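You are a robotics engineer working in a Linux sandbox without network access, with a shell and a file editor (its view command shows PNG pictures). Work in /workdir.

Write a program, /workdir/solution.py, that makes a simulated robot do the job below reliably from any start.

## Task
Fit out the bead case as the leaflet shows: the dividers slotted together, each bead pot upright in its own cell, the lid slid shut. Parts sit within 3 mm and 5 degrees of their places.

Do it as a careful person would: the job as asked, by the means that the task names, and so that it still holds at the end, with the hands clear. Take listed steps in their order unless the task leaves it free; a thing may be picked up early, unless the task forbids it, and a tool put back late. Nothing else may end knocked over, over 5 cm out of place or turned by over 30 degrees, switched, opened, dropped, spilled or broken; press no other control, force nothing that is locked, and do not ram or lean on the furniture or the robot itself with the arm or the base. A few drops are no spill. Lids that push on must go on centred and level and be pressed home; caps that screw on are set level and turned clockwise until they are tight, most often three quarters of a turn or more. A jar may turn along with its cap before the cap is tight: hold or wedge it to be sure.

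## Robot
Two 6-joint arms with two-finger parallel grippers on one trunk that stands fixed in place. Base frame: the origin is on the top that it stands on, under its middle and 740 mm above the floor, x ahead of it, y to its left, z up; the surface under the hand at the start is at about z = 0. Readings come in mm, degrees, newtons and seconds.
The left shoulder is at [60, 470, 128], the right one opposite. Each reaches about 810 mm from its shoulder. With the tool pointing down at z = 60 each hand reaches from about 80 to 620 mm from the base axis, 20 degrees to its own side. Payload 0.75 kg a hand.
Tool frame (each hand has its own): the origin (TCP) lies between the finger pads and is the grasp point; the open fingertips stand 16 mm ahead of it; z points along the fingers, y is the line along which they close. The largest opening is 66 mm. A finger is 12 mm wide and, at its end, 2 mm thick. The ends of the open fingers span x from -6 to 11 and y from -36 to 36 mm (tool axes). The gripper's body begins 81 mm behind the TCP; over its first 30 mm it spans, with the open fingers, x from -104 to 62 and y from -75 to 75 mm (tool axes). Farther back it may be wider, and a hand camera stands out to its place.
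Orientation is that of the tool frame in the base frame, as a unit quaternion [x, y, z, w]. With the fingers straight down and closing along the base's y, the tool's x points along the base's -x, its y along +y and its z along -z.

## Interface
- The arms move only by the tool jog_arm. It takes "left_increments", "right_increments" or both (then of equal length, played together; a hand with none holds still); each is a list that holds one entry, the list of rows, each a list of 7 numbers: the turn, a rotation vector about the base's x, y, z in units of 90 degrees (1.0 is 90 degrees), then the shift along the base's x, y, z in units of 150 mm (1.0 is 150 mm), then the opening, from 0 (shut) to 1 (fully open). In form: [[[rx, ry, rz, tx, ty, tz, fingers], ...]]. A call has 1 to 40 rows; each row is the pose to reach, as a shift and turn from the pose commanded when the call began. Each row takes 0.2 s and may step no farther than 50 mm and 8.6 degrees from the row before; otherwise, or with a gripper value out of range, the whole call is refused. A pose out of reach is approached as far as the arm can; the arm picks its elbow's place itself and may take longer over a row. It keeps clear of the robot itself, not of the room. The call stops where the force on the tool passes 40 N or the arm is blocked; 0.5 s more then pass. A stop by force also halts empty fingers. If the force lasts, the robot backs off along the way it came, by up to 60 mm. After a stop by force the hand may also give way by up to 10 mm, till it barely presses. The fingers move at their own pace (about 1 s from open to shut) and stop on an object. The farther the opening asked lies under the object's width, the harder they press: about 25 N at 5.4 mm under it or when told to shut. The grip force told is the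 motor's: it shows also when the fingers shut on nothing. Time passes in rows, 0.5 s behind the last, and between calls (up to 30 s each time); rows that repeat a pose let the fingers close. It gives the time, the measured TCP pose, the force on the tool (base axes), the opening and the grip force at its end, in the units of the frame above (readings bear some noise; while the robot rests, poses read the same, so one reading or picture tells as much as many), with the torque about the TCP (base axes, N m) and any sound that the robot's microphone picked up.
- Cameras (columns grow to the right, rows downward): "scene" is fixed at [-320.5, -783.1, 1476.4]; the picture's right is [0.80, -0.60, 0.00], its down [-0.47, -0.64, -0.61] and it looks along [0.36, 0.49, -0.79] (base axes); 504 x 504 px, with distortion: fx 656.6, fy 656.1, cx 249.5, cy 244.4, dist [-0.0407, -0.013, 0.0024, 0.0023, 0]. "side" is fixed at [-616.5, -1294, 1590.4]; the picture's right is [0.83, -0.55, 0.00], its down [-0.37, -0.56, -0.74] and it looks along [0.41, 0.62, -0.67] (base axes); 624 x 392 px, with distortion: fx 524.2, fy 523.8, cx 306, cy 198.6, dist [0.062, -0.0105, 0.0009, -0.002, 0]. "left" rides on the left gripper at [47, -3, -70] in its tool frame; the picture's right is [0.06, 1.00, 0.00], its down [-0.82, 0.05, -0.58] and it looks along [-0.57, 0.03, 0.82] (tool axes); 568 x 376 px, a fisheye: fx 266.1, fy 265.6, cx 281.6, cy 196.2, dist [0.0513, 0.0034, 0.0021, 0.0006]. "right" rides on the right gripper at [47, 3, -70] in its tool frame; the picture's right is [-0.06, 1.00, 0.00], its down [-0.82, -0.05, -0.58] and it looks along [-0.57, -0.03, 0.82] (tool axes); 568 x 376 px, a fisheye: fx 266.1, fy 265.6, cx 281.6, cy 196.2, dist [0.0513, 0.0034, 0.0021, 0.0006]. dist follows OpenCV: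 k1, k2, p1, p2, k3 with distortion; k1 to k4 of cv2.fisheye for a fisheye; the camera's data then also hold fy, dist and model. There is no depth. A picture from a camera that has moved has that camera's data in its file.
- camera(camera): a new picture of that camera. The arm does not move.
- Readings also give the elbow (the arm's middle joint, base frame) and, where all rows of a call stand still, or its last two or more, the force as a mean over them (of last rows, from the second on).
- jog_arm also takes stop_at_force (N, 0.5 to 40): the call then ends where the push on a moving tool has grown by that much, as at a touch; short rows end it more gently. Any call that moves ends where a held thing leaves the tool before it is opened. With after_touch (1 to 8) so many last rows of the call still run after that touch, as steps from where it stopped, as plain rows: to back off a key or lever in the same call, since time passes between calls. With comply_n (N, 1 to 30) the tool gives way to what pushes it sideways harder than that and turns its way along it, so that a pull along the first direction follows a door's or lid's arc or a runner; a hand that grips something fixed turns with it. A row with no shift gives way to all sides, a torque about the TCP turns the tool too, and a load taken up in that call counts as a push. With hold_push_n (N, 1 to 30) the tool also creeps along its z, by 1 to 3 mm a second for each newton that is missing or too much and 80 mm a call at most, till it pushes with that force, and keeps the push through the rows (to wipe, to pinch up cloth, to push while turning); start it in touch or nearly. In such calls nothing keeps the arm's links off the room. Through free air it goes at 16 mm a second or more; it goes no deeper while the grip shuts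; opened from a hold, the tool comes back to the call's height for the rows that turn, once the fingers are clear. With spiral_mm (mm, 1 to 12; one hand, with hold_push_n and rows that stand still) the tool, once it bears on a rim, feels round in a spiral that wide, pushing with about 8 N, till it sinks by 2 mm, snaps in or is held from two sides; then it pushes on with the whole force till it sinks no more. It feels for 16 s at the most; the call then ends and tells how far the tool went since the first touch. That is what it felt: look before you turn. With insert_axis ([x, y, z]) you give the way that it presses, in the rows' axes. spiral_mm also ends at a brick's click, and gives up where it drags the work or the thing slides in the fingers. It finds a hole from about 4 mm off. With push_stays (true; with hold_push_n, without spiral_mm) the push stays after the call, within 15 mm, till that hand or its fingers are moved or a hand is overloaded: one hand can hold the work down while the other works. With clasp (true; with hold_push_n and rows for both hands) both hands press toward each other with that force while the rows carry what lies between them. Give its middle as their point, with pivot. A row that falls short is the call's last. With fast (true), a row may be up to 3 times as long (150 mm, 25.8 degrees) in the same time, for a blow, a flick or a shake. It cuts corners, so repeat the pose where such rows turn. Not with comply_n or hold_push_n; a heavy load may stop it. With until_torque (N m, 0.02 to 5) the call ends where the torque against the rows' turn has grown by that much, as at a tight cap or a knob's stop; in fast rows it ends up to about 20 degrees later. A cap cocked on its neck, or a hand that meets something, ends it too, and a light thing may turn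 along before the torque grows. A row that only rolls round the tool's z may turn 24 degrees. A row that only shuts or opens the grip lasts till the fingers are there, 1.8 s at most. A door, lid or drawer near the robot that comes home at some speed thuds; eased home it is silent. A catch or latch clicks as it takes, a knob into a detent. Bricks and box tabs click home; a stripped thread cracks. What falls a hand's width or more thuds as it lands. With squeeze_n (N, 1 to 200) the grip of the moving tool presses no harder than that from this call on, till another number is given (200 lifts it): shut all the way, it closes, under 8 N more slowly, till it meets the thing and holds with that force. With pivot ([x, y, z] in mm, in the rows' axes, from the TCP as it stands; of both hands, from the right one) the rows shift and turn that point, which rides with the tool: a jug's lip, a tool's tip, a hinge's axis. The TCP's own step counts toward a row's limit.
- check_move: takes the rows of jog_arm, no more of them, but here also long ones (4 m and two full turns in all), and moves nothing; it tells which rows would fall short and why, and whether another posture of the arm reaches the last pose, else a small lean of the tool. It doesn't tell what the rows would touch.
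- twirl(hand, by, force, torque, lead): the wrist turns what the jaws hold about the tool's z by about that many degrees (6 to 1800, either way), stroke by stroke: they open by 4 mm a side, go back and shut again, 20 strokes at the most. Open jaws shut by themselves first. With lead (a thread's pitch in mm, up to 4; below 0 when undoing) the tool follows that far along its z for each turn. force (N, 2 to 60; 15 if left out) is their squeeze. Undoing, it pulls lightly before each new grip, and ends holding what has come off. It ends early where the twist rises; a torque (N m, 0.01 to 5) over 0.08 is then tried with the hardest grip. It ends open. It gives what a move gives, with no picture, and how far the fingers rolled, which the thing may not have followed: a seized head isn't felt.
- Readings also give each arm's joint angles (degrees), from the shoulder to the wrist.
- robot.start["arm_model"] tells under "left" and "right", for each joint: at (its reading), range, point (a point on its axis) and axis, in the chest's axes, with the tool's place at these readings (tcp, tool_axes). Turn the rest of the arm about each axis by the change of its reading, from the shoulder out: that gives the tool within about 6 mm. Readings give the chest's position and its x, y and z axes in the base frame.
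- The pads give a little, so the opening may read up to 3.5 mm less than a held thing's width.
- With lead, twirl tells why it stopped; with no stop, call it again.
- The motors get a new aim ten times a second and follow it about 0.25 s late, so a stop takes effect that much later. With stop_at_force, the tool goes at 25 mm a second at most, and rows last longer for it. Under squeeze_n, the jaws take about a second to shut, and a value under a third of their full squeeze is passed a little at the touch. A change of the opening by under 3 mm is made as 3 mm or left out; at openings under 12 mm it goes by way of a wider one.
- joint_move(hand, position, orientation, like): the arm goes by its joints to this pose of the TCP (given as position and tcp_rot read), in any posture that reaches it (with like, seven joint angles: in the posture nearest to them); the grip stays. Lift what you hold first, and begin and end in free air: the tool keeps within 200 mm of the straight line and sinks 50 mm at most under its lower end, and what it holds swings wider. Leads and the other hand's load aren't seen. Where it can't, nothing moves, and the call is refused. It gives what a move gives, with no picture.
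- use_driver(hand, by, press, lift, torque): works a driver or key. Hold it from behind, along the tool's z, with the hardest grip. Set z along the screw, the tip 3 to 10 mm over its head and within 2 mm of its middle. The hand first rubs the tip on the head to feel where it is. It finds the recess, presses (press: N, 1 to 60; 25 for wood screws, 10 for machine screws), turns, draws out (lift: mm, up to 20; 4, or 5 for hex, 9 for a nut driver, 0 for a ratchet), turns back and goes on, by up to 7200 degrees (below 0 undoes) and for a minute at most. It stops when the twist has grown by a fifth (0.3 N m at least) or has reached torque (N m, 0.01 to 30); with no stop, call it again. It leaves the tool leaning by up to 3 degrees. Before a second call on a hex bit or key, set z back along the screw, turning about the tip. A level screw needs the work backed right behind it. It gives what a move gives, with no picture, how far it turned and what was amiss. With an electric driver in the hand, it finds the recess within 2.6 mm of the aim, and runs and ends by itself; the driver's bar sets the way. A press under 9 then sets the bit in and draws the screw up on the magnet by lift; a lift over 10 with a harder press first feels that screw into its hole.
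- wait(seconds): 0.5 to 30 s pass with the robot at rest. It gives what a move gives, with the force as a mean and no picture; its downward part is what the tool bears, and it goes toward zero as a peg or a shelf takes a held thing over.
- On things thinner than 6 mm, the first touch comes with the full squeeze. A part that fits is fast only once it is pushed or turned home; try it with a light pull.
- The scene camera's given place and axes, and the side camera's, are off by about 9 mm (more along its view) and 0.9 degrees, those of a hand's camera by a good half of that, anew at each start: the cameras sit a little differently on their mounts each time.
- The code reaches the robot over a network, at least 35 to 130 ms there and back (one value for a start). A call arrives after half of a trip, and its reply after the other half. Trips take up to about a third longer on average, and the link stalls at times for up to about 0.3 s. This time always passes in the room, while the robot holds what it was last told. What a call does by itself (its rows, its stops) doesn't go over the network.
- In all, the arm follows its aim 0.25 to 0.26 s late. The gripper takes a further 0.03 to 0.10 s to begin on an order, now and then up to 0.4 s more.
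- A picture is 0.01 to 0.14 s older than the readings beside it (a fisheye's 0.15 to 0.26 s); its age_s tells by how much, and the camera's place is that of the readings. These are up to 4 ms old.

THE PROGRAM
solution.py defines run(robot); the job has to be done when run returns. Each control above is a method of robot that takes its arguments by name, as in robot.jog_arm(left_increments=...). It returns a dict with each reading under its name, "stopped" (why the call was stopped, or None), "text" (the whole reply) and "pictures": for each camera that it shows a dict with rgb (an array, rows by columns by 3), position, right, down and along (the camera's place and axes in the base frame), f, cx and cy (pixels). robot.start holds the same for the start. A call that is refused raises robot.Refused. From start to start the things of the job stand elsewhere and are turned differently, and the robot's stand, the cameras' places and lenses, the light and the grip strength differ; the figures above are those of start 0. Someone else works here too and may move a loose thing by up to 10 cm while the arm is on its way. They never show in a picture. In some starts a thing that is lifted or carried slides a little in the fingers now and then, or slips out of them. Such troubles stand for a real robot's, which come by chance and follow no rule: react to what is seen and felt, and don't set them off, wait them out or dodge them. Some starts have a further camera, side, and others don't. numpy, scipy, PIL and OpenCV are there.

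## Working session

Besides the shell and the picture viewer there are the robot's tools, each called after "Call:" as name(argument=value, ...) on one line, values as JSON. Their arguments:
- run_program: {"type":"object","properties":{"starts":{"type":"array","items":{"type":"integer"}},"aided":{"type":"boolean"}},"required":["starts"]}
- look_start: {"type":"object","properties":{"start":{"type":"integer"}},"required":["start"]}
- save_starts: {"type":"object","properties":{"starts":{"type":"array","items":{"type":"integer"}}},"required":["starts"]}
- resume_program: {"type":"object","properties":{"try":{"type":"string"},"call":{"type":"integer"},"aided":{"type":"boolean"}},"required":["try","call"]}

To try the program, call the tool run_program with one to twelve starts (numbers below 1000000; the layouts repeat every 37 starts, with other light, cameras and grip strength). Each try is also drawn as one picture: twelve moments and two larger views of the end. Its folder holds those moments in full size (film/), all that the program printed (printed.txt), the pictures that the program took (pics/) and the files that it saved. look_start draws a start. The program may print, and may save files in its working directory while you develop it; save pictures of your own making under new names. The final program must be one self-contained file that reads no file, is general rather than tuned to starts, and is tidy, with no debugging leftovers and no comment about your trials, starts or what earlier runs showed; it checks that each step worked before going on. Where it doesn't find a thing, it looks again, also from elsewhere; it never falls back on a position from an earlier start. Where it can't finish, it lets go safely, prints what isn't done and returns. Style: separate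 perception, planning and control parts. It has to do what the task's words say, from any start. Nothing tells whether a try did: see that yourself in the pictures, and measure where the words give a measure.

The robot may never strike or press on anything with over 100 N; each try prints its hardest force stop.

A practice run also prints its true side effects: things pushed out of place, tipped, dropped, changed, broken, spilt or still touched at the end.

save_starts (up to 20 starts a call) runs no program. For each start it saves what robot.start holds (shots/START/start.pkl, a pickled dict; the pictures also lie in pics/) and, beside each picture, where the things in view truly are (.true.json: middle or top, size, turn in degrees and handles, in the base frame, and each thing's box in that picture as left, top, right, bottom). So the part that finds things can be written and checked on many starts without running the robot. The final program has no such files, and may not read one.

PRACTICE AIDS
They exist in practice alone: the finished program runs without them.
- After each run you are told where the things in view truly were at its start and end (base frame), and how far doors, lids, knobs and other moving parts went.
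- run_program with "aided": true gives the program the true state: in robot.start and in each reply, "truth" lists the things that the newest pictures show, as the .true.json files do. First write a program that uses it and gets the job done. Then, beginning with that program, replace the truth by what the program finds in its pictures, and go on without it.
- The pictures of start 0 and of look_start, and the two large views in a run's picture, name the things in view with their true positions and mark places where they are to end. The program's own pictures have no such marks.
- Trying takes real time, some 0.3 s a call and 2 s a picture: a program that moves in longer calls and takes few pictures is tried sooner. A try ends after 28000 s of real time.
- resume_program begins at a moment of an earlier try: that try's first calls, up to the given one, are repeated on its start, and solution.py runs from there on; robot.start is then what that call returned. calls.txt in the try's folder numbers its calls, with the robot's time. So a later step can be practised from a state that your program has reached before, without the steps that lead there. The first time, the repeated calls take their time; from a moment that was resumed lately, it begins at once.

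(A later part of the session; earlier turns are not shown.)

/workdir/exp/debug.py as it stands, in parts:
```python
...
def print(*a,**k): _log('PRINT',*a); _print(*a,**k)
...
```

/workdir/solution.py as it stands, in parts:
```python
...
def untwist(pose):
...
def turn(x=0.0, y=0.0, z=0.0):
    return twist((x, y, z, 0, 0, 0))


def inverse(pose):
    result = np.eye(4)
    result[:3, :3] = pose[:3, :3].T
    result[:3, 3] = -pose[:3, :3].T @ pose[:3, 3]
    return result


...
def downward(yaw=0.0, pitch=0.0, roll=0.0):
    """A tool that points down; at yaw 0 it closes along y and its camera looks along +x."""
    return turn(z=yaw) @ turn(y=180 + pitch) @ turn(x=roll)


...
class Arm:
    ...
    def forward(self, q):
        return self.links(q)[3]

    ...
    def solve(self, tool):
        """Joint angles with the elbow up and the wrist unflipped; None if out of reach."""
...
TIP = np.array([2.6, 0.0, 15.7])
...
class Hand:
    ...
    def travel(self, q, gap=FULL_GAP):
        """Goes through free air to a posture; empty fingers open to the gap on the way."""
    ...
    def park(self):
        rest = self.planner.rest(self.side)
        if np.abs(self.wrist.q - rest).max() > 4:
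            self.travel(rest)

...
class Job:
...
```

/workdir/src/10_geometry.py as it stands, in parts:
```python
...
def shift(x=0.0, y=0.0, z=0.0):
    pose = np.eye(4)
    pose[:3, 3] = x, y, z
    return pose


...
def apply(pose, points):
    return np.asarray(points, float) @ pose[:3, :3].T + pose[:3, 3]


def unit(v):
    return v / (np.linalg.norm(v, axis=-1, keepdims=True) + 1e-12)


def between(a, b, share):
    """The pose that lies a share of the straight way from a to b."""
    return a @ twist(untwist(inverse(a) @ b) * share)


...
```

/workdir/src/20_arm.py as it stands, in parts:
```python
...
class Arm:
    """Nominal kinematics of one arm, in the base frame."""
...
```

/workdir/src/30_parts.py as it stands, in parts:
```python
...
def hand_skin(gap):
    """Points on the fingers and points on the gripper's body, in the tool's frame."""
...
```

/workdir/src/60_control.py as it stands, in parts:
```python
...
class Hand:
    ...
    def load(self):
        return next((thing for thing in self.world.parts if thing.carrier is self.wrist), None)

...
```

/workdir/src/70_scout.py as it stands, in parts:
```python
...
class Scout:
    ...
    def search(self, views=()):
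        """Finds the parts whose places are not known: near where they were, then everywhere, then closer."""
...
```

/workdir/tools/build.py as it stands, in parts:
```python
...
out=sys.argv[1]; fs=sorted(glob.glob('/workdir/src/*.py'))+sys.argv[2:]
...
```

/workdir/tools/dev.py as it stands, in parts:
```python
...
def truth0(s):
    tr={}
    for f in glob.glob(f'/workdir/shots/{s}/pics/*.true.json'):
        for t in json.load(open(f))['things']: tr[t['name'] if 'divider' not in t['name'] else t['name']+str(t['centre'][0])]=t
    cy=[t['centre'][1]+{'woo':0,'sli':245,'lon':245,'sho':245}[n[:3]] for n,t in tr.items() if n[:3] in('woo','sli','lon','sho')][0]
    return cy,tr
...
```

```bash
cd /workdir && export OMP_NUM_THREADS=1 && sed -n 1,30p tools/t_pot.py; cat > /tmp/a.py <<'E'
exec(open('/workdir/tools/dev.py').read())
for s in range(37):
    cy,tr=truth0(s)
    o=[]
    for n,t in tr.items():
        if 'pot' in n:
            c=np.array(t['centre']); r=math.hypot(c[0]-60,c[1]-470)
            if t.get('tilt',0)>30 or r<215: o.append('%s(%d,%d,%d)t%d y%d r%d'%(n[:3],*c,t.get('tilt',0),t['yaw'],r))
    print(s,cy,len([n for n in tr if 'pot' in n]),' '.join(o))
E
python3 /tmp/a.py
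```

```text
exec(open('/workdir/tools/dev.py').read())
def overlay(w,v,t,half=45,sc=3):
    pose=inverse(v.camera())@t.pose(); tr=Trace(v.picture,t.shape,pose,w.screen(v,t))
    c=np.clip(v.picture.project(pose[:3,3]).astype(int),0,(567,375)); im=canvas(v.data['rgb'],sc)
    if len(tr.pixels):
        off,st=v.picture.ridges(tr,t.colour,3); near=kinship(off,st,0.6).max(1)
        dots(im,tr.pixels[near>.5],(0,255,0),sc); dots(im,tr.pixels[(near<=.5)&(near>.2)],(0,255,255),sc); dots(im,tr.pixels[near<=.2],(0,0,255),sc)
    im=np.pad(im,((half*sc,)*2,(half*sc,)*2,(0,0))); return im[c[1]*sc:(c[1]+2*half)*sc,c[0]*sc:(c[0]+2*half)*sc].copy()
def truepose(w,T,cy):
    p=w.case.pose()@shift(*(np.array(T['centre'])-(305,cy,12)))
    if T['tilt']:
        d=np.array(T['centre'][:2])-(325,cy-30); ax=np.array([np.sign(d[0]),0]) if abs(d[0])>165 else np.array([0,1])
        y=T['yaw']+90; y+=180*(np.array([np.cos(np.radians(y)),np.sin(np.radians(y))])@ax<0); p=p@turn(z=y)@turn(y=90)
    return p
if __name__=='__main__':
    ims=[]
    for s in sys.argv[1:]:
        start,w,V=world(s); cy,tr=truth0(s); tr={t['name']:t for v in V[:-4] for t in v.truth}
        for t in w.pots:
            T=tr[t.name.replace(' ',' bead ')]
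            if t.name[:3] not in('gre','tea','blu','ora'): continue
            p=truepose(w,T,cy); t.put(p,lying_doubt(2,3) if T['tilt'] else level_doubt(2,.1)); n=0
            for v in sorted(V,key=lambda v:np.linalg.norm(v.camera()[:3,3]-p[:3,3])):
                q=w.see(v,t,enough=.1)
                if q is None: continue
                im=overlay(w,v,t,34,4); label(im,'%s %s %.2f'%(s,t.name[:4],q)); ims.append(im); n+=1
                if n==2: break
    sheet(ims,6,'view/a.png')
0 90.0 9 gre(244,398,32)t0 y39 r197 tea(305,509,18)t90 y-174 r248 pin(436,509,18)t90 y-6 r378
1 -10.0 9 tea(517,217,18)t90 y88 r522
2 -10.0 9 gre(118,313,18)t90 y89 r167 tea(467,401,18)t90 y-2 r412
3 -10.0 9 ora(167,303,32)t0 y-164 r198 blu(205,401,18)t90 y176 r160
4 -10.0 9 yel(530,210,18)t90 y-88 r537 blu(121,-17,18)t90 y95 r490 pin(377,402,18)t90 y-2 r324
5 -10.0 9 ora(119,282,18)t90 y-86 r197 blu(118,-39,18)t90 y90 r512
6 -10.0 9 yel(371,398,18)t90 y0 r319 gre(117,-1,18)t90 y85 r474 blu(118,263,18)t90 y90 r214
7 -10.0 9 ora(140,325,20)t0 y-1 r165
8 -10.0 9 ora(122,207,18)t90 y-87 r270 gre(179,389,18)t90 y-173 r143
9 -10.0 9 ora(177,400,18)t90 y4 r136 gre(118,-123,18)t90 y-87 r595
10 90.0 9 pin(325,506,18)t90 y0 r267
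11 -10.0 9 
12 90.0 9 gre(133,275,20)t0 y116 r208 blu(230,443,32)t0 y-109 r172 pin(375,500,18)t90 y-175 r316
13 -10.0 9 gre(124,-96,18)t90 y93 r569 blu(117,123,18)t90 y-91 r351
14 40.0 9 ora(217,389,32)t0 y-81 r176 pin(320,444,18)t90 y-4 r261
15 -10.0 9 ora(118,154,18)t90 y-85 r321 gre(129,-73,18)t90 y-90 r547
16 90.0 9 ora(130,164,18)t90 y88 r313 gre(236,383,32)t0 y133 r196 tea(291,502,18)t90 y179 r233 pin(528,356,18)t90 y93 r481
17 90.0 9 ora(258,389,32)t0 y134 r213 gre(130,218,18)t90 y90 r261 blu(190,308,32)t0 y-76 r207
18 90.0 9 ora(190,380,32)t0 y57 r158 tea(402,505,18)t90 y177 r343 blu(178,309,32)t0 y-124 r199
19 40.0 9 gre(142,323,20)t0 y10 r168 tea(401,460,18)t90 y8 r341
20 -10.0 9 
21 -10.0 9 
22 -10.0 9 whi(312,398,18)t90 y1 r262
23 40.0 9 ora(190,313,32)t0 y45 r203 blu(195,457,18)t90 y-179 r135
24 -10.0 9 ora(123,159,18)t90 y92 r317 blu(169,316,32)t0 y123 r188
25 -10.0 9 blu(185,408,18)t90 y177 r139
26 -10.0 9 gre(145,288,20)t0 y-174 r200 pin(302,405,18)t90 y180 r250
27 90.0 9 ora(188,409,32)t0 y35 r141 tea(373,500,18)t90 y-3 r314 blu(130,51,18)t90 y90 r424
28 40.0 9 gre(135,314,20)t0 y-81 r173
29 -10.0 9 ora(147,311,20)t0 y4 r181
30 -10.0 9 ora(224,342,32)t0 y-67 r208 blu(117,50,18)t90 y84 r423
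31 -10.0 9 gre(116,141,18)t90 y-86 r333 blu(204,359,32)t0 y-112 r181
32 40.0 9 ora(222,365,32)t0 y31 r193 gre(114,248,18)t90 y90 r228 whi(293,460,18)t90 y0 r233
33 -10.0 9 ora(191,317,32)t0 y-95 r201 tea(517,289,18)t90 y88 r491 pin(363,408,18)t90 y-179 r309
34 40.0 9 ora(214,452,18)t90 y-3 r155 tea(313,450,18)t90 y179 r253 blu(215,340,32)t0 y89 r202 whi(529,300,18)t90 y-87 r498
35 -10.0 9 tea(526,224,18)t90 y88 r526 blu(132,273,20)t0 y-169 r209 pin(296,405,18)t90 y6 r244
36 -10.0 9 ora(248,408,18)t90 y-178 r197 blu(118,343,18)t90 y-96 r139
```

```bash
cd /workdir && export OMP_NUM_THREADS=1 && ls -t exp tools | head -70; cat > /tmp/a.py <<'E'
import pickle,collections,re,sys
for run in ('022_start34','022_start9','022_start25'):
    L=pickle.load(open(f'runs/{run}/log.pkl','rb'))
    c=collections.Counter()
    for n,k,r in L:
        if n=='check_move':
            c[re.sub(r'short by [\d.]+ mm and [\d.]+ degrees.*','',r['text'])[:160]]+=1
    print(run)
    for t,n in c.most_common(8): print(n,t)
E
python3 /tmp/a.py
```

```text
tools:
t_dark.py
tr.sh
t_van.py
ed.py
t_col.py
dev.py
replay.py
t_drift.py
t_find.py
t_lid.py
t_r13.py
mk.sh
t_plan2.py
t_plan.py
t_pot3.py
t_pot2.py
t_pot.py
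t_build.py
t_world.py
t_close.py
t_leaf.py
t_dims.py
t_cams.py
t_col2.py
t_model.py
t_cal.py
t_fits.py
t_fing.py
build.py
plot.py
kin0.py
lib1.py
lib0.py
crop.py
sheet.py
mont.py
summ.py

exp:
debug.py
lidlook.py
body.py
collect.py
ctl.py
rec.py
jm.py
kin.py
base.py
022_start34
213 left hand would fall short: row 10, 11 (row 10: the arm would meet the robot's body; 
81 left hand would fall short: row 7, 8, 9, 10, 11 (row 7: joint 6 at its end (1 is at the shoulder); 
24 left hand would fall short: row 6, 7, 8, 9, 10, 11 (row 6: joint 6 at its end (1 is at the shoulder); 
12 left hand would fall short: row 11 (row 11: the arm would meet the robot's body; 
022_start9
36 left hand would fall short: row 10, 11 (row 10: the arm would meet the robot's body; 
18 left hand would fall short: row 7, 8, 9, 10, 11 (row 7: joint 6 at its end (1 is at the shoulder); 
3 left hand would fall short: row 6, 7, 8, 9, 10, 11 (row 6: joint 6 at its end (1 is at the shoulder); 
3 left hand would fall short: row 5, 6, 7, 8, 9, 10, 11 (row 5: joint 6 at its end (1 is at the shoulder); 
022_start25
42 left hand would fall short: row 10, 11 (row 10: the arm would meet the robot's body; 
9 left hand would fall short: row 7, 8, 9, 10, 11 (row 7: joint 6 at its end (1 is at the shoulder); 
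6 left hand would fall short: row 8, 9, 10, 11 (row 8: joint 6 at its end (1 is at the shoulder); 
3 left hand would fall short: row 6, 7, 8, 9, 10, 11 (row 6: joint 6 at its end (1 is at the shoulder); 
```

```bash
cd /workdir && cat exp/body.py; ls runs/020_start8 runs/021_start8 | head -30; grep -l "def body\|BODY" runs/*/printed.txt; cat tools/build.py; python3 - <<'E'
import pickle
st=pickle.load(open('/workdir/shots/0/start.pkl','rb'))
print(st['arm_model']['left'])
print(st['text'][:1500])
E
```

```text
import pickle
def run(robot):
    job=Job(robot); w=job.world; rng=np.random.default_rng(0); out=[]
    for h in job.hands.values(): h.park()
    h=job.hands['left']; arm=h.wrist.arm; aim=h.drive.aim
    def row(p): return [*untwist(p@inverse(aim))[:3]/90,*(p-aim)[:3,3]/150,1.0]
    n=0
    while n<500:
        pole=n>=300
        c=np.zeros(2) if pole else arm.shoulder[:2]; a=np.radians(rng.uniform(-10,80) if pole else rng.uniform(-100,30)); d=np.array([math.cos(a),math.sin(a),0])
        att=downward(*rng.uniform((-180,-40,-8),(180,40,8))); z=rng.uniform(25,140)
        p0=shift(*(np.r_[c,z]+d*(260 if not pole else 230)))@att; p1=shift(*(np.r_[c,z]+d*(90 if not pole else 50)))@att
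        qs=[arm.solve(between(p0,p1,s)) for s in (0,.3,.6)]
        if any(q is None or not job.planner.comfortable('left',q) for q in qs): continue
        q0=arm.solve(aim); mids=[arm.forward(q0+(qs[0]-q0)*s) for s in (.25,.5,.75)]
        try: r=robot.check_move(left_increments=[[row(p) for p in (*mids,p0,p1)]])
        except robot.Refused as e: r={'text':'REF '+str(e)}
        out.append((p0,p1,r.get('text'))); n+=1
        if n<4: print(r)
    pickle.dump(out,open('body.pkl','wb'))
runs/020_start8:
calls.txt
film
film.png
log.pkl
m588.pkl
m590.pkl
m592.pkl
m594.pkl
pics
printed.txt
solution.py
trace.txt
v588.jpg
v590.jpg
v592.jpg
v594.jpg

runs/021_start8:
calls.txt
film
film.png
log.pkl
m588.pkl
m591.pkl
m598.pkl
m599.pkl
m600.pkl
m603.pkl
m604.pkl
import sys,glob
# build.py out [extra files]   (without extras: all of src)
out=sys.argv[1]; fs=sorted(glob.glob('/workdir/src/*.py'))+sys.argv[2:]
open(out,'w').write('\n\n'.join(open(f).read().rstrip('\n')+'\n' for f in fs))
{'at': [49.06, -0.18, 0.0, 75.51, -0.01, 105.9, 48.89], 'range': [[-175.0, 175.0], [-104.0, 70.0], [0.0, 0.0], [2.0, 178.0], [-175.0, 175.0], [-105.0, 126.0], [-175.0, 175.0]], 'point': [[60.0, 470.0, -48.0], [60.0, 470.0, 0.0], [60.0, 470.0, 0.0], [98.4, 425.7, 300.2], [225.2, 279.6, 350.9], [288.6, 206.5, 376.2], [287.1, 208.2, 271.5]], 'axis': [[0.0, 0.0, -1.0], [0.7554, 0.6553, 0.0], [0.0, 0.0, 0.0], [0.7554, 0.6553, 0.0], [-0.6339, 0.7308, -0.2532], [0.7553, 0.6553, 0.0002], [0.0139, -0.0164, 0.9998]], 'slides': [False, False, False, False, False, False, False], 'tcp': [285.9, 209.8, 176.5], 'tool_axes': [[-0.9999, 0.002, 0.0132], [0.0022, 0.9999, 0.0164], [-0.0131, 0.0164, -0.9998]]}
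time: 0.0
left_position: [285.8, 209.8, 304.5]
left_tcp_rot: [0.001, 1.0, 0.008, -0.007]
left_ft_force: [0.9, 0.3, 0.0]
left_torque: [-0.03, -0.01, 0.02]
left_finger_gap: 66.0
left_gripper_force: 0.2
left_joint angles: [49.1, -0.2, 0.0, 75.5, 0.0, 105.9, 48.9]
left_elbow: [98.1, 426.2, 428.0]
right_position: [287.1, -7.5, 236.6]
right_tcp_rot: [-0.004, 1.0, -0.006, -0.003]
right_ft_force: [0.5, 1.3, 0.5]
right_torque: [-0.02, 0.02, 0.01]
right_finger_gap: 66.0
right_gripper_force: 0.1
right_joint angles: [63.8, 42.4, 0.0, 22.6, 0.1, 115.8, 63.3]
right_elbow: [169.0, -249.0, 308.9]
chest position: [0.0, -0.1, 128.0]
chest axes: [[1.0, 0.0, 0.0], [0.0, 1.0, 0.0], [0.0, 0.0, 1.0]]
```

```bash
cd /workdir && export OMP_NUM_THREADS=1 && ls runs/*/body.pkl; cat > /tmp/a.py <<'E'
exec(open('/workdir/tools/dev.py').read())
import re
D=pickle.load(open(glob.glob('runs/*/body.pkl')[0],'rb'))
st=pickle.load(open('shots/8/start.pkl','rb')); arm=Arm('left',st)
for p0,p1,t in D[:6]: print(t)
rows=[]
for p0,p1,t in D[:300]:
    m=re.search(r"short: row 5 \(row 5: the arm would meet the robot's body; short by ([\d.]+) mm and ([\d.]+) deg",t)
    if m:
        L=np.linalg.norm(p1[:3,3]-p0[:3,3]); p=between(p1,p0,float(m.group(1))/L); rows.append((p,float(m.group(1)),float(m.group(2))))
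print(len(rows)); 
print(sorted(set(round(r[1]) for r in rows)))
E
python3 /tmp/a.py
```

```text
runs/018_start8/body.pkl
left hand would fall short: row 5 (row 5: the arm would meet the robot's body; short by 42.0 mm and 0.0 degrees; no clear posture reaches the last pose from here)
every row is in reach
left hand would fall short: row 5 (row 5: the arm would meet the robot's body; short by 74.0 mm and 0.0 degrees; no clear posture reaches the last pose from here; it does with the tool turned by [1.0, 30.0, -3.0] degrees about the base axes)
left hand would fall short: row 4, 5 (row 4: joint 6 at its end (1 is at the shoulder); short by 10.0 mm and 27.0 degrees; no clear posture reaches the last pose from here)
left hand would fall short: row 5 (row 5: the arm would meet the robot's body; short by 56.0 mm and 0.0 degrees; no clear posture reaches the last pose from here)
left hand would fall short: row 4, 5 (row 4: joint 6 at its end (1 is at the shoulder); short by 17.0 mm and 72.0 degrees; no clear posture reaches the last pose from here)
231
[4, 5, 7, 8, 9, 11, 12, 13, 14, 15, 16, 17, 18, 19, 20, 22, 24, 25, 27, 28, 31, 32, 33, 35, 36, 37, 38, 40, 41, 42, 43, 44, 45, 46, 47, 48, 49, 50, 52, 53, 54, 55, 56, 57, 58, 59, 60, 61, 62, 63, 64, 65, 66, 67, 68, 69, 71, 72, 73, 74, 75, 76, 77, 78, 79, 80, 83, 84, 85, 86, 87, 88, 89, 92, 93, 94, 96, 97, 99, 100, 101, 102, 103, 105, 113, 114, 115, 152]
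```

```bash
cd /workdir && export OMP_NUM_THREADS=1 && cat > /tmp/a.py <<'E'
exec(open('/workdir/tools/dev.py').read())
import re
from scipy.optimize import least_squares
D=pickle.load(open(glob.glob('runs/*/body.pkl')[0],'rb'))
st=pickle.load(open('shots/8/start.pkl','rb')); arm=Arm('left',st)
P=[]
for p0,p1,t in D[:300]:
    m=re.search(r"short: row 5 \(row 5: the arm would meet the robot's body; short by ([\d.]+) mm and ([\d.]+) deg",t)
    if m and float(m.group(2))<1:
        L=np.linalg.norm(p1[:3,3]-p0[:3,3]); P.append(shift(-60,-470,0)@between(p1,p0,float(m.group(1))/L))
P=np.array(P); print(len(P))
rng=np.random.default_rng(0)
def res(x,K,kind):
    c=x[:2]; zt=x[2]; rad=abs(x[3]); S=x[4:].reshape(K,4)
    pts=np.einsum('nij,kj->nki',P[:,:3,:3],S[:,:3])+P[:,None,:3,3]
    r=np.linalg.norm(pts[...,:2]-c,axis=-1)
    d=np.hypot(np.maximum(r-rad,0),np.maximum(pts[...,2]-zt,0)) if kind else np.hypot(r,pts[...,2]-zt)-100
    return (d-S[:,3]).min(1)
for kind in (0,1):
  for K in (1,2,3,4):
    best=None
    for it in range(25):
        x0=np.r_[0,0,rng.uniform(0,80),rng.uniform(20,100),np.c_[rng.normal(-10,25,K),rng.normal(0,35,K),rng.uniform(-130,0,K),rng.uniform(40,90,K)].ravel()]
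        r=least_squares(res,x0,args=(K,kind),loss='soft_l1',f_scale=3,max_nfev=80)
        if best is None or r.cost<best.cost: best=r
    e=res(best.x,K,kind); print(kind,K,'rms %.1f med %.1f'%(e.std(),np.median(abs(e))),best.x[:4].round(),best.x[4:].reshape(K,4).round().tolist())
E
python3 /tmp/a.py
```

```text
231
0 1 rms 9.6 med 5.7 [  1.  -1. -10. 431.] [[-8.0, 2.0, -42.0, 97.0]]
0 2 rms 8.4 med 5.4 [    4.    -3.    12. -6582.] [[-8.0, -17.0, -40.0, 69.0], [-0.0, 30.0, -37.0, 61.0]]
0 3 rms 7.3 med 4.8 [ 5. -3. 16. 75.] [[-14.0, -12.0, -110.0, 97.0], [-2.0, -26.0, -22.0, 51.0], [-0.0, 31.0, -36.0, 58.0]]
0 4 rms 6.7 med 4.5 [ 3. -1. 20. 22.] [[-0.0, 34.0, -38.0, 56.0], [-1.0, -35.0, -37.0, 52.0], [-16.0, -6.0, -108.0, 93.0], [-3.0, -8.0, 7.0, 35.0]]
1 1 rms 9.5 med 5.4 [-1.  1. 55. 69.] [[-9.0, 2.0, -45.0, 109.0]]
1 2 rms 8.1 med 4.9 [ 2. -1. 51. 47.] [[-8.0, -18.0, -43.0, 114.0], [-1.0, 29.0, -34.0, 104.0]]
1 3 rms 0.0 med 0.0 [ -2.   2. 165. 191.] [[-10.0, 9.0, -72.0, -10.0], [15.0, 9.0, -16.0, 0.0], [-11.0, -30.0, -123.0, -0.0]]
1 4 rms 6.2 med 3.6 [-0.  4. 72. 80.] [[-10.0, -13.0, -89.0, 98.0], [0.0, -30.0, -9.0, 54.0], [-5.0, 34.0, -62.0, 75.0], [0.0, 30.0, -7.0, 54.0]]
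```

```bash
cd /workdir && export OMP_NUM_THREADS=1 && cat > /tmp/b.py <<'E'
exec(open('/tmp/a.py').read().split('rng=')[0])
f,b=hand_skin(66)
F=np.array([apply(p,f) for p in P]); B=np.array([apply(p,b) for p in P])
def cyl(pts,R,zt): return np.hypot(np.maximum(np.hypot(pts[...,0],pts[...,1])-R,0),np.maximum(pts[...,2]-zt,0)).min(1)
d=np.c_[cyl(F,105,20),cyl(B,105,20),cyl(F,68,165),cyl(B,68,165)]
o=np.argsort(P[:,2,3])
for i in o[::4]:
    p=P[i]; out=unit(p[:3,3]*(1,1,0)); tang=np.cross((0,0,1),out)
    print('z%4.0f r%4.0f az%4.0f leanout%4.0f leantan%4.0f camdir%5.0f '%(p[2,3],np.hypot(*p[:2,3]),np.degrees(np.arctan2(p[1,3],p[0,3])),np.degrees(np.arcsin(-p[:3,2]@out)),np.degrees(np.arcsin(-p[:3,2]@tang)),np.degrees(np.arctan2(p[:3,0]@tang,p[:3,0]@out))),d[i].round())
E
python3 /tmp/b.py
```

```text
231
z  25 r 204 az -46 leanout -13 leantan -27 camdir -119  [38. 56. 43. 39.]
z  28 r 205 az -54 leanout -20 leantan -32 camdir   69  [24. 36. 37. 34.]
z  30 r 203 az   2 leanout -25 leantan  -0 camdir  171  [73. 39. 88. 31.]
z  31 r 176 az -68 leanout  -6 leantan  -8 camdir   90  [29. 77. 23. 21.]
z  34 r 178 az -91 leanout  -4 leantan  -5 camdir  106  [31. 81. 25. 24.]
z  35 r 195 az -77 leanout -30 leantan -17 camdir -143  [42. 28. 41.  6.]
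z  36 r 168 az  -9 leanout  10 leantan -19 camdir  115  [26. 89. 36. 43.]
z  39 r 133 az -18 leanout  27 leantan  -3 camdir  -19  [16. 94. 50. 17.]
z  42 r 186 az -31 leanout  -7 leantan -28 camdir   68  [43. 75. 30. 35.]
z  44 r 150 az -73 leanout  20 leantan -32 camdir  -67  [15. 83. 32. 39.]
z  46 r 145 az   7 leanout  21 leantan -10 camdir  -44  [20. 99. 38. 33.]
z  47 r 166 az -45 leanout  11 leantan -14 camdir  -71  [ 30. 100.  27.  30.]
z  51 r 186 az -51 leanout -15 leantan -17 camdir -138  [54. 62. 36. 18.]
z  52 r 161 az -15 leanout  14 leantan -11 camdir  -62  [ 31. 106.  29.  29.]
z  54 r 139 az -21 leanout  22 leantan  14 camdir -153  [23. 99. 45. 33.]
z  55 r 135 az -58 leanout  -2 leantan  -1 camdir  158  [23. 91. 36.  0.]
z  56 r 191 az -54 leanout -21 leantan -26 camdir   58  [51. 63. 19. 11.]
z  58 r 152 az -58 leanout  21 leantan -32 camdir  114  [ 30. 102.  39.  56.]
z  59 r 175 az   5 leanout -25 leantan  -2 camdir -156  [58. 64. 50.  0.]
z  62 r 166 az -39 leanout   4 leantan  -8 camdir -122  [ 41. 100.  25.  27.]
z  63 r 176 az -13 leanout  -8 leantan -23 camdir  -92  [44. 89. 21. 22.]
z  64 r 154 az -72 leanout   7 leantan -23 camdir  121  [ 32. 107.  25.  32.]
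z  67 r 155 az   4 leanout   5 leantan -24 camdir  112  [ 34. 105.  17.  23.]
z  68 r 144 az -76 leanout  23 leantan  31 camdir -114  [ 38. 108.  34.  51.]
z  69 r 152 az -25 leanout  23 leantan -24 camdir  -51  [ 39. 111.  45.  48.]
z  70 r 137 az  16 leanout  22 leantan  -5 camdir  149  [ 41. 118.  44.  29.]
z  73 r 125 az  -1 leanout   2 leantan   5 camdir -179  [ 38. 110.  45.   0.]
z  74 r 164 az -49 leanout  -1 leantan   2 camdir   76  [ 45. 119.  11.  14.]
z  75 r 154 az -34 leanout -20 leantan  -6 camdir -147  [48. 85. 22.  0.]
z  77 r 146 az  19 leanout  24 leantan  11 camdir   37  [ 49. 124.  52.  50.]
z  79 r 158 az -22 leanout   8 leantan   9 camdir   75  [ 50. 124.  15.  21.]
z  81 r 127 az -50 leanout  40 leantan  -3 camdir  168  [ 51. 127.  42.  46.]
z  84 r 130 az  -5 leanout   9 leantan  -1 camdir  -18  [ 52. 130.  33.  24.]
z  85 r 145 az -10 leanout -23 leantan  17 camdir  150  [56. 84.  5.  0.]
z  86 r 149 az -83 leanout  -0 leantan   7 camdir   85  [ 50. 123.   0.   5.]
z  90 r 146 az -62 leanout -20 leantan -20 camdir -139  [58. 91.  0.  0.]
z  91 r 157 az  15 leanout   4 leantan  36 camdir   94  [ 60. 100.  17.  29.]
z  92 r 139 az -78 leanout  24 leantan  21 camdir -139  [ 57. 136.  38.  40.]
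z  93 r 135 az -12 leanout  -9 leantan  -3 camdir -147  [ 56. 120.  15.   0.]
z  96 r 146 az -96 leanout  12 leantan  -7 camdir  141  [ 65. 140.  40.  29.]
z  97 r 154 az -30 leanout   5 leantan  21 camdir  -88  [ 66. 144.  13.  28.]
z  99 r 118 az -25 leanout -20 leantan   6 camdir  178  [ 61. 110.  13.   0.]
z 100 r 126 az -64 leanout  -2 leantan   3 camdir  -42  [ 65. 142.   0.  14.]
z 104 r 122 az -95 leanout -32 leantan   7 camdir  162  [67. 98.  0.  0.]
z 105 r 103 az -32 leanout -15 leantan -10 camdir -161  [ 66. 120.   0.   0.]
z 107 r 103 az -18 leanout   5 leantan  -4 camdir   99  [ 74. 146.   0.  14.]
z 109 r 108 az  -4 leanout  11 leantan  33 camdir -100  [ 78. 135.   0.  20.]
z 110 r 102 az  14 leanout   7 leantan   2 camdir  -59  [ 74. 148.   0.  31.]
z 111 r 117 az -79 leanout   6 leantan -12 camdir  -33  [ 71. 144.  14.  26.]
z 113 r 121 az  10 leanout  -9 leantan -34 camdir   86  [ 76. 122.   0.   0.]
z 117 r 102 az   3 leanout  -1 leantan  34 camdir   96  [ 81. 111.   0.   9.]
z 119 r 103 az -21 leanout   0 leantan  31 camdir   90  [ 81. 118.   0.  11.]
z 120 r 140 az  24 leanout -29 leantan -23 camdir   29  [ 93. 110.   0.   0.]
z 121 r  99 az  16 leanout -10 leantan  -6 camdir   66  [ 81. 159.   0.  19.]
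z 122 r 102 az -85 leanout  -3 leantan  18 camdir -102  [ 83. 157.   0.  17.]
z 124 r 101 az -82 leanout -12 leantan  19 camdir  -72  [ 86. 154.   0.  10.]
z 129 r 127 az -55 leanout -24 leantan  29 camdir  -56  [ 94. 117.   0.   0.]
z 136 r 110 az -41 leanout  -5 leantan -39 camdir  -91  [ 97. 120.   0.  14.]
```

```bash
cd /workdir && export OMP_NUM_THREADS=1 && cat > /tmp/b.py <<'E'
exec(open('/tmp/a.py').read().split('rng=')[0])
rng=np.random.default_rng(0)
def sd(pts,R,zt):
    a=np.hypot(pts[...,0],pts[...,1])-R; b=pts[...,2]-zt
    return np.hypot(np.maximum(a,0),np.maximum(b,0))+np.minimum(np.maximum(a,b),0)
def sdb(pts,x0,x1,hy,zt):
    d=np.stack([np.abs(pts[...,0]-(x0+x1)/2)-(x1-x0)/2,np.abs(pts[...,1])-hy,pts[...,2]-zt],-1)
    return np.linalg.norm(np.maximum(d,0),axis=-1)+np.minimum(d.max(-1),0)
for gap in (0,30,66):
  f,b=hand_skin(gap)
  for name,S in (('f',f),('fb',np.r_[f,b]),('fb3',np.r_[f,b[b[:,0]<25]])):
    F=np.array([apply(p,S) for p in P])
    for kind,fn,x0 in (('cyl',lambda x:sd(F,x[0],x[1]).min(1)-x[2],[90,60,20]),('box',lambda x:sdb(F,*x[:4]).min(1)-x[4],[-90,90,90,60,20])):
        r=min((least_squares(fn,np.array(x0)*rng.uniform(.7,1.3,len(x0)),loss='soft_l1',f_scale=3,max_nfev=40) for _ in range(3)),key=lambda r:r.cost)
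        print(gap,name,kind,r.x.round(),'rms %.1f med %.1f'%(r.fun.std(),np.median(abs(r.fun))))
E
python3 /tmp/b.py
```

```text
231
0 f cyl [156. 133. -31.] rms 8.1 med 5.3
0 f box [-90. 157. 151. 139. -39.] rms 9.8 med 5.9
0 fb cyl [157. 132. -32.] rms 8.4 med 5.9
0 fb box [-110.  161.  155.  139.  -43.] rms 9.7 med 6.4
0 fb3 cyl [ 225.  202. -101.] rms 7.8 med 5.4
0 fb3 box [-97. 163. 156. 148. -47.] rms 9.3 med 5.8
30 f cyl [141. 123. -24.] rms 7.4 med 4.2
30 f box [-118.  165.  158.  156.  -56.] rms 9.2 med 5.5
30 fb cyl [142. 124. -25.] rms 7.0 med 4.0
30 fb box [-132.  153.  143.  142.  -44.] rms 8.7 med 5.8
30 fb3 cyl [144. 127. -27.] rms 6.6 med 4.2
30 fb3 box [-120.  142.  133.  133.  -34.] rms 8.4 med 5.8
66 f cyl [82. 68. 34.] rms 9.4 med 4.9
66 f box [-116.   49.   40.   46.   66.] rms 9.6 med 4.6
66 fb cyl [79. 64. 37.] rms 8.5 med 4.8
66 fb box [-2651.    42.    37.    39.    73.] rms 8.2 med 5.3
66 fb3 cyl [81. 67. 35.] rms 8.6 med 4.9
66 fb3 box [-357.   47.   39.   45.   68.] rms 8.7 med 4.9
```

```bash
cd /workdir && cat > exp/body2.py <<'E'
import pickle,re
def run(robot):
    job=Job(robot); w=job.world; out=[]
    for h in job.hands.values(): h.park()
    h=job.hands['left']; arm=h.wrist.arm
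    h.travel(arm.solve(shift(260,400,200)@downward(-20))); aim=h.drive.aim
    def row(p,g): return [*untwist(p@inverse(aim))[:3]/90,*(p-aim)[:3,3]/150,g/66]
    for az,cam,lean_,off,z,g in [(-20,c,l,o,z,g) for c in (0,180) for l in (0,15,30,40,50) for o in (0,30,60) for z in (14,24,36) for g in (50,)]+[(-20,c,l,0,18,g) for c in (0,180) for l in (15,40) for g in (0,30,50,66)]+[(a,c,40,0,18,50) for a in (-90,-65,-45,0,20) for c in (0,180)]:
        d=np.array([math.cos(math.radians(az)),math.sin(math.radians(az)),0]); c=np.r_[arm.shoulder[:2],z]
        att=turn(z=az+off)@turn(y=lean_)@downward(cam)
        p0=shift(*c+d*230)@att@shift(*-TIP); p1=shift(*c+d*70)@att@shift(*-TIP)
        q=arm.solve(p0); q0=arm.solve(aim); q1=arm.solve(shift(*c+d*135)@att@shift(*-TIP))
        mids=[arm.forward(q0+(q-q0)*s) for s in np.linspace(0,1,12)[1:]]
        r=robot.check_move(left_increments=[[row(p,g) for p in (*mids,p1)]])
        m=re.search(r"short: row 12 \(row 12: (.*?); short by ([\d.]+) mm and ([\d.]+) deg",r['text'])
        out.append((az,cam,lean_,off,z,g,70+float(m.group(2)) if m else None,m.group(1)[:22] if m else r['text'][:90],q1.round()))
    pickle.dump(out,open('body.pkl','wb'))
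E
python3 tools/build.py solution.py exp/body2.py && python3 -m py_compile solution.py
```

```text
(no output)
```

Call:
run_program(starts=[9], aided=true)

```text
start 9: the program ran to its end; ended at 17 s after 121 calls; force stops 0; side effects: none; picture: runs/023_start9/film.png
truly, at the start (base frame, mm): long divider middle [367.0, -255.0, 26.0], turned -90.0 degrees; long divider middle [399.0, -255.0, 26.0], turned -90.0 degrees; short divider middle [431.0, -255.0, 26.0], turned -90.0 degrees; short divider middle [463.0, -255.0, 26.0], turned -90.0 degrees; red bead pot middle [432.0, -90.0, 32.0], turned -177.0 degrees; orange bead pot middle [177.0, 400.0, 18.0], turned 4.0 degrees; yellow bead pot middle [332.0, 340.0, 32.0], turned -113.0 degrees; green bead pot middle [118.0, -123.0, 18.0], turned -87.0 degrees; teal bead pot middle [334.0, 231.0, 32.0], turned -35.0 degrees; blue bead pot middle [240.0, 294.0, 32.0], turned 118.0 degrees; purple bead pot middle [428.0, 72.0, 32.0], turned 178.0 degrees; pink bead pot middle [443.0, 251.0, 32.0], turned -126.0 degrees; white bead pot middle [452.0, 342.0, 32.0], turned -90.0 degrees; sliding lid middle [257.0, -255.0, 31.0], turned -90.0 degrees; wooden bead case middle [305.0, -10.0, 41.0], turned -90.0 degrees; green project board middle [325.0, -40.0, 11.0], turned -90.0 degrees
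truly, at the end (base frame, mm): long divider middle [367.0, -255.0, 26.0], turned -90.0 degrees; long divider middle [399.0, -255.0, 26.0], turned -90.0 degrees; short divider middle [431.0, -255.0, 26.0], turned -90.0 degrees; short divider middle [463.0, -255.0, 26.0], turned -90.0 degrees; red bead pot middle [432.0, -90.0, 32.0], turned -177.0 degrees; orange bead pot middle [177.0, 400.0, 18.0], turned 4.0 degrees; yellow bead pot middle [332.0, 340.0, 32.0], turned -113.0 degrees; green bead pot middle [118.0, -123.0, 18.0], turned -87.0 degrees; teal bead pot middle [334.0, 231.0, 32.0], turned -35.0 degrees; blue bead pot middle [240.0, 294.0, 32.0], turned 118.0 degrees; purple bead pot middle [428.0, 72.0, 32.0], turned 178.0 degrees; pink bead pot middle [443.0, 251.0, 32.0], turned -126.0 degrees; white bead pot middle [452.0, 342.0, 32.0], turned -90.0 degrees; sliding lid middle [257.0, -255.0, 31.0], turned -90.0 degrees; wooden bead case middle [305.0, -10.0, 41.0], turned -90.0 degrees
```

```bash
cd /workdir && python3 - <<'E'
import pickle
D=pickle.load(open('runs/023_start9/body.pkl','rb'))
for i in range(0,90,3): print(D[i][:4],[d[6] for d in D[i:i+3]],set(d[7] for d in D[i:i+3] if 'would meet' not in d[7] or d[6] is None) or '',D[i][8].astype(int))
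for i in range(90,106,4): print(D[i][:5],[d[6] for d in D[i:i+4]])
print([(d[0],d[1],d[6],d[7] if d[6] is None else '') for d in D[106:]])
E
```

```text
(-20, 0, 0, 0) [135.0, 131.0, 126.0]  [ 20 -29 158   0  51   0]
(-20, 0, 0, 30) [151.0, 149.0, 141.0]  [ 19 -29 159   0  51  29]
(-20, 0, 0, 60) [177.0, 175.0, 166.0]  [ 19 -30 159   0  51  59]
(-20, 0, 15, 0) [117.0, 119.0, 120.0]  [ 20 -15 150   0  60   0]
(-20, 0, 15, 30) [135.0, 132.0, 128.0]  [ 11 -16 151   6  59  17]
(-20, 0, 15, 60) [162.0, 159.0, 155.0]  [  3 -19 154  12  57  35]
(-20, 0, 30, 0) [114.0, 116.0, 119.0]  [ 20  -1 141   0  70   0]
(-20, 0, 30, 30) [121.0, 124.0, 127.0]  [  7  -3 143   9  69  11]
(-20, 0, 30, 60) [146.0, 144.0, 146.0]  [ -7  -7 148  18  66  22]
(-20, 0, 40, 0) [112.0, 116.0, 119.0]  [ 20   7 136   0  77   0]
(-20, 0, 40, 30) [117.0, 122.0, 126.0]  [  5   6 138  10  75   9]
(-20, 0, 40, 60) [141.0, 143.0, 144.0]  [-11   2 144  19  71  17]
(-20, 0, 50, 0) [108.0, 115.0, 117.0]  [ 20  15 131   0  83   0]
(-20, 0, 50, 30) [115.0, 122.0, 125.0]  [  3  14 134  10  82   7]
(-20, 0, 50, 60) [137.0, 142.0, 144.0]  [-13  11 140  21  77  13]
(-20, 180, 0, 0) [None, None, None] {'left hand would fall short: row 11, 12 (row 11: joint 6 at its end (1 is at the shoulder);'} [ 20 -31 159   0  51 180]
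(-20, 180, 0, 30) [156.0, 154.0, 148.0]  [  21  -31  159    0   51 -149]
(-20, 180, 0, 60) [181.0, 178.0, 173.0]  [  21  -30  159    0   51 -119]
(-20, 180, 15, 0) [None, None, None] {'left hand would fall short: row 11, 12 (row 11: joint 6 at its end (1 is at the shoulder);'} [ 20 -16 151   0  61 180]
(-20, 180, 15, 30) [140.0, 139.0, 135.0]  [  12  -17  151    6   60 -162]
(-20, 180, 15, 60) [166.0, 164.0, 161.0]  [   4  -20  154   12   58 -144]
(-20, 180, 30, 0) [None, None, None] {'left hand would fall short: row 11, 12 (row 11: joint 6 at its end (1 is at the shoulder);'} [  20   -3  142    0   70 -180]
(-20, 180, 30, 30) [124.0, 125.0, 127.0]  [   7   -4  144    9   69 -168]
(-20, 180, 30, 60) [150.0, 150.0, 150.0]  [  -6   -8  148   18   66 -157]
(-20, 180, 40, 0) [None, None, None] {'left hand would fall short: row 11, 12 (row 11: joint 6 at its end (1 is at the shoulder);'} [  20    6  137    0   77 -180]
(-20, 180, 40, 30) [120.0, 124.0, 126.0]  [   5    5  139   10   76 -171]
(-20, 180, 40, 60) [143.0, 145.0, 146.0]  [ -10    1  144   20   72 -163]
(-20, 180, 50, 0) [None, None, None] {'left hand would fall short: row 11, 12 (row 11: joint 6 at its end (1 is at the shoulder);'} [ 20  14 132   0  84 180]
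(-20, 180, 50, 30) [117.0, 122.0, 126.0]  [   4   13  134   10   82 -173]
(-20, 180, 50, 60) [141.0, 142.0, 145.0]  [ -13   10  140   21   78 -167]
(-20, 0, 15, 0, 18) [117.0, 117.0, 117.0, 117.0]
(-20, 0, 40, 0, 18) [114.0, 114.0, 114.0, 114.0]
(-20, 180, 15, 0, 18) [None, None, None, None]
(-20, 180, 40, 0, 18) [None, None, None, None]
[(-90, 0, 113.0, ''), (-90, 180, None, 'left hand would fall short: row 11, 12 (row 11: joint 6 at its end (1 is at the shoulder);'), (-65, 0, 113.0, ''), (-65, 180, None, 'left hand would fall short: row 11, 12 (row 11: joint 6 at its end (1 is at the shoulder);'), (-45, 0, 113.0, ''), (-45, 180, None, 'left hand would fall short: row 11, 12 (row 11: joint 6 at its end (1 is at the shoulder);'), (0, 0, 111.0, ''), (0, 180, None, 'left hand would fall short: row 10, 11, 12 (row 10: joint 6 at its end (1 is at the should'), (20, 0, 112.0, ''), (20, 180, None, 'left hand would fall short: row 9, 10, 11, 12 (row 9: joint 6 at its end (1 is at the shou')]
```

```bash
cd /workdir && export OMP_NUM_THREADS=1 && cat > /tmp/b.py <<'E'
exec(open('/tmp/a.py').read().split('rng=')[0])
rng=np.random.default_rng(0); n0=len(P)
D=pickle.load(open('runs/023_start9/body.pkl','rb')); Q=[]
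for az,cam,l,off,z,g,r,*_ in D:
    if r: Q.append(shift(r*math.cos(math.radians(az)),r*math.sin(math.radians(az)),z)@turn(z=az+off)@turn(y=l)@downward(cam)@shift(*-TIP))
P=np.r_[P,Q]
def res(x,K,P=P):
    zt,rad=x[:2]; S=x[2:].reshape(K,4); S=np.r_[S,S*(1,-1,1,1)]
    pts=np.einsum('nij,kj->nki',P[:,:3,:3],S[:,:3])+P[:,None,:3,3]
    r=np.linalg.norm(pts[...,:2],axis=-1); a=r-rad; b=pts[...,2]-zt
    d=np.hypot(np.maximum(a,0),np.maximum(b,0))+np.minimum(np.maximum(a,b),0)
    return (d-S[:,3]).min(1)
for K in (1,2,3,4):
    best=None
    for it in range(25):
        x0=np.r_[rng.uniform(20,80),rng.uniform(40,100),np.c_[rng.normal(-10,25,K),rng.uniform(0,60,K),rng.uniform(-130,15,K),rng.uniform(10,60,K)].ravel()]
        r=least_squares(res,x0,args=(K,),loss='soft_l1',f_scale=3,max_nfev=80)
        if best is None or r.cost<best.cost: best=r
    e=res(best.x,K); print(K,'rms %.1f %.1f med %.1f'%(e[:n0].std(),e[n0:].std(),np.median(abs(e))),'range',e.min().round(),e.max().round(),best.x[:2].round(),best.x[2:].reshape(K,4).round().tolist())
E
python3 /tmp/b.py
```

```text
Traceback (most recent call last):
  File "/tmp/b.py", line 1, in <module>
    exec(open('/tmp/a.py').read().split('rng=')[0])
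    ~~~~^^^^^^^^^^^^^^^^^^^^^^^^^^^^^^^^^^^^^^^^^^^
  File "<string>", line 7, in <module>
ValueError: too many values to unpack (expected 3)
```

```bash
cd /workdir && export OMP_NUM_THREADS=1 && sed -i "s|glob.glob('runs/\*/body.pkl')\[0\]|'runs/018_start8/body.pkl'|" /tmp/a.py && python3 /tmp/b.py
```

```text
231
1 rms 8.9 6.6 med 5.3 range -14.0 64.0 [64. 55.] [[-1.0, 30.0, -37.0, 91.0]]
2 rms 7.4 3.9 med 3.4 range -14.0 47.0 [77. 82.] [[1.0, 28.0, -9.0, 49.0], [-3.0, 37.0, -65.0, 67.0]]
3 rms 6.5 3.6 med 3.2 range -30.0 34.0 [78. 84.] [[-143.0, -50.0, -57.0, 3.0], [1.0, 28.0, -7.0, 46.0], [-0.0, 40.0, -59.0, 61.0]]
4 rms 6.4 3.6 med 3.2 range -23.0 39.0 [82. 92.] [[-18.0, 8.0, 29.0, 9.0], [-3.0, 15.0, -119.0, 87.0], [2.0, 29.0, -8.0, 38.0], [-2.0, 40.0, -55.0, 50.0]]
```

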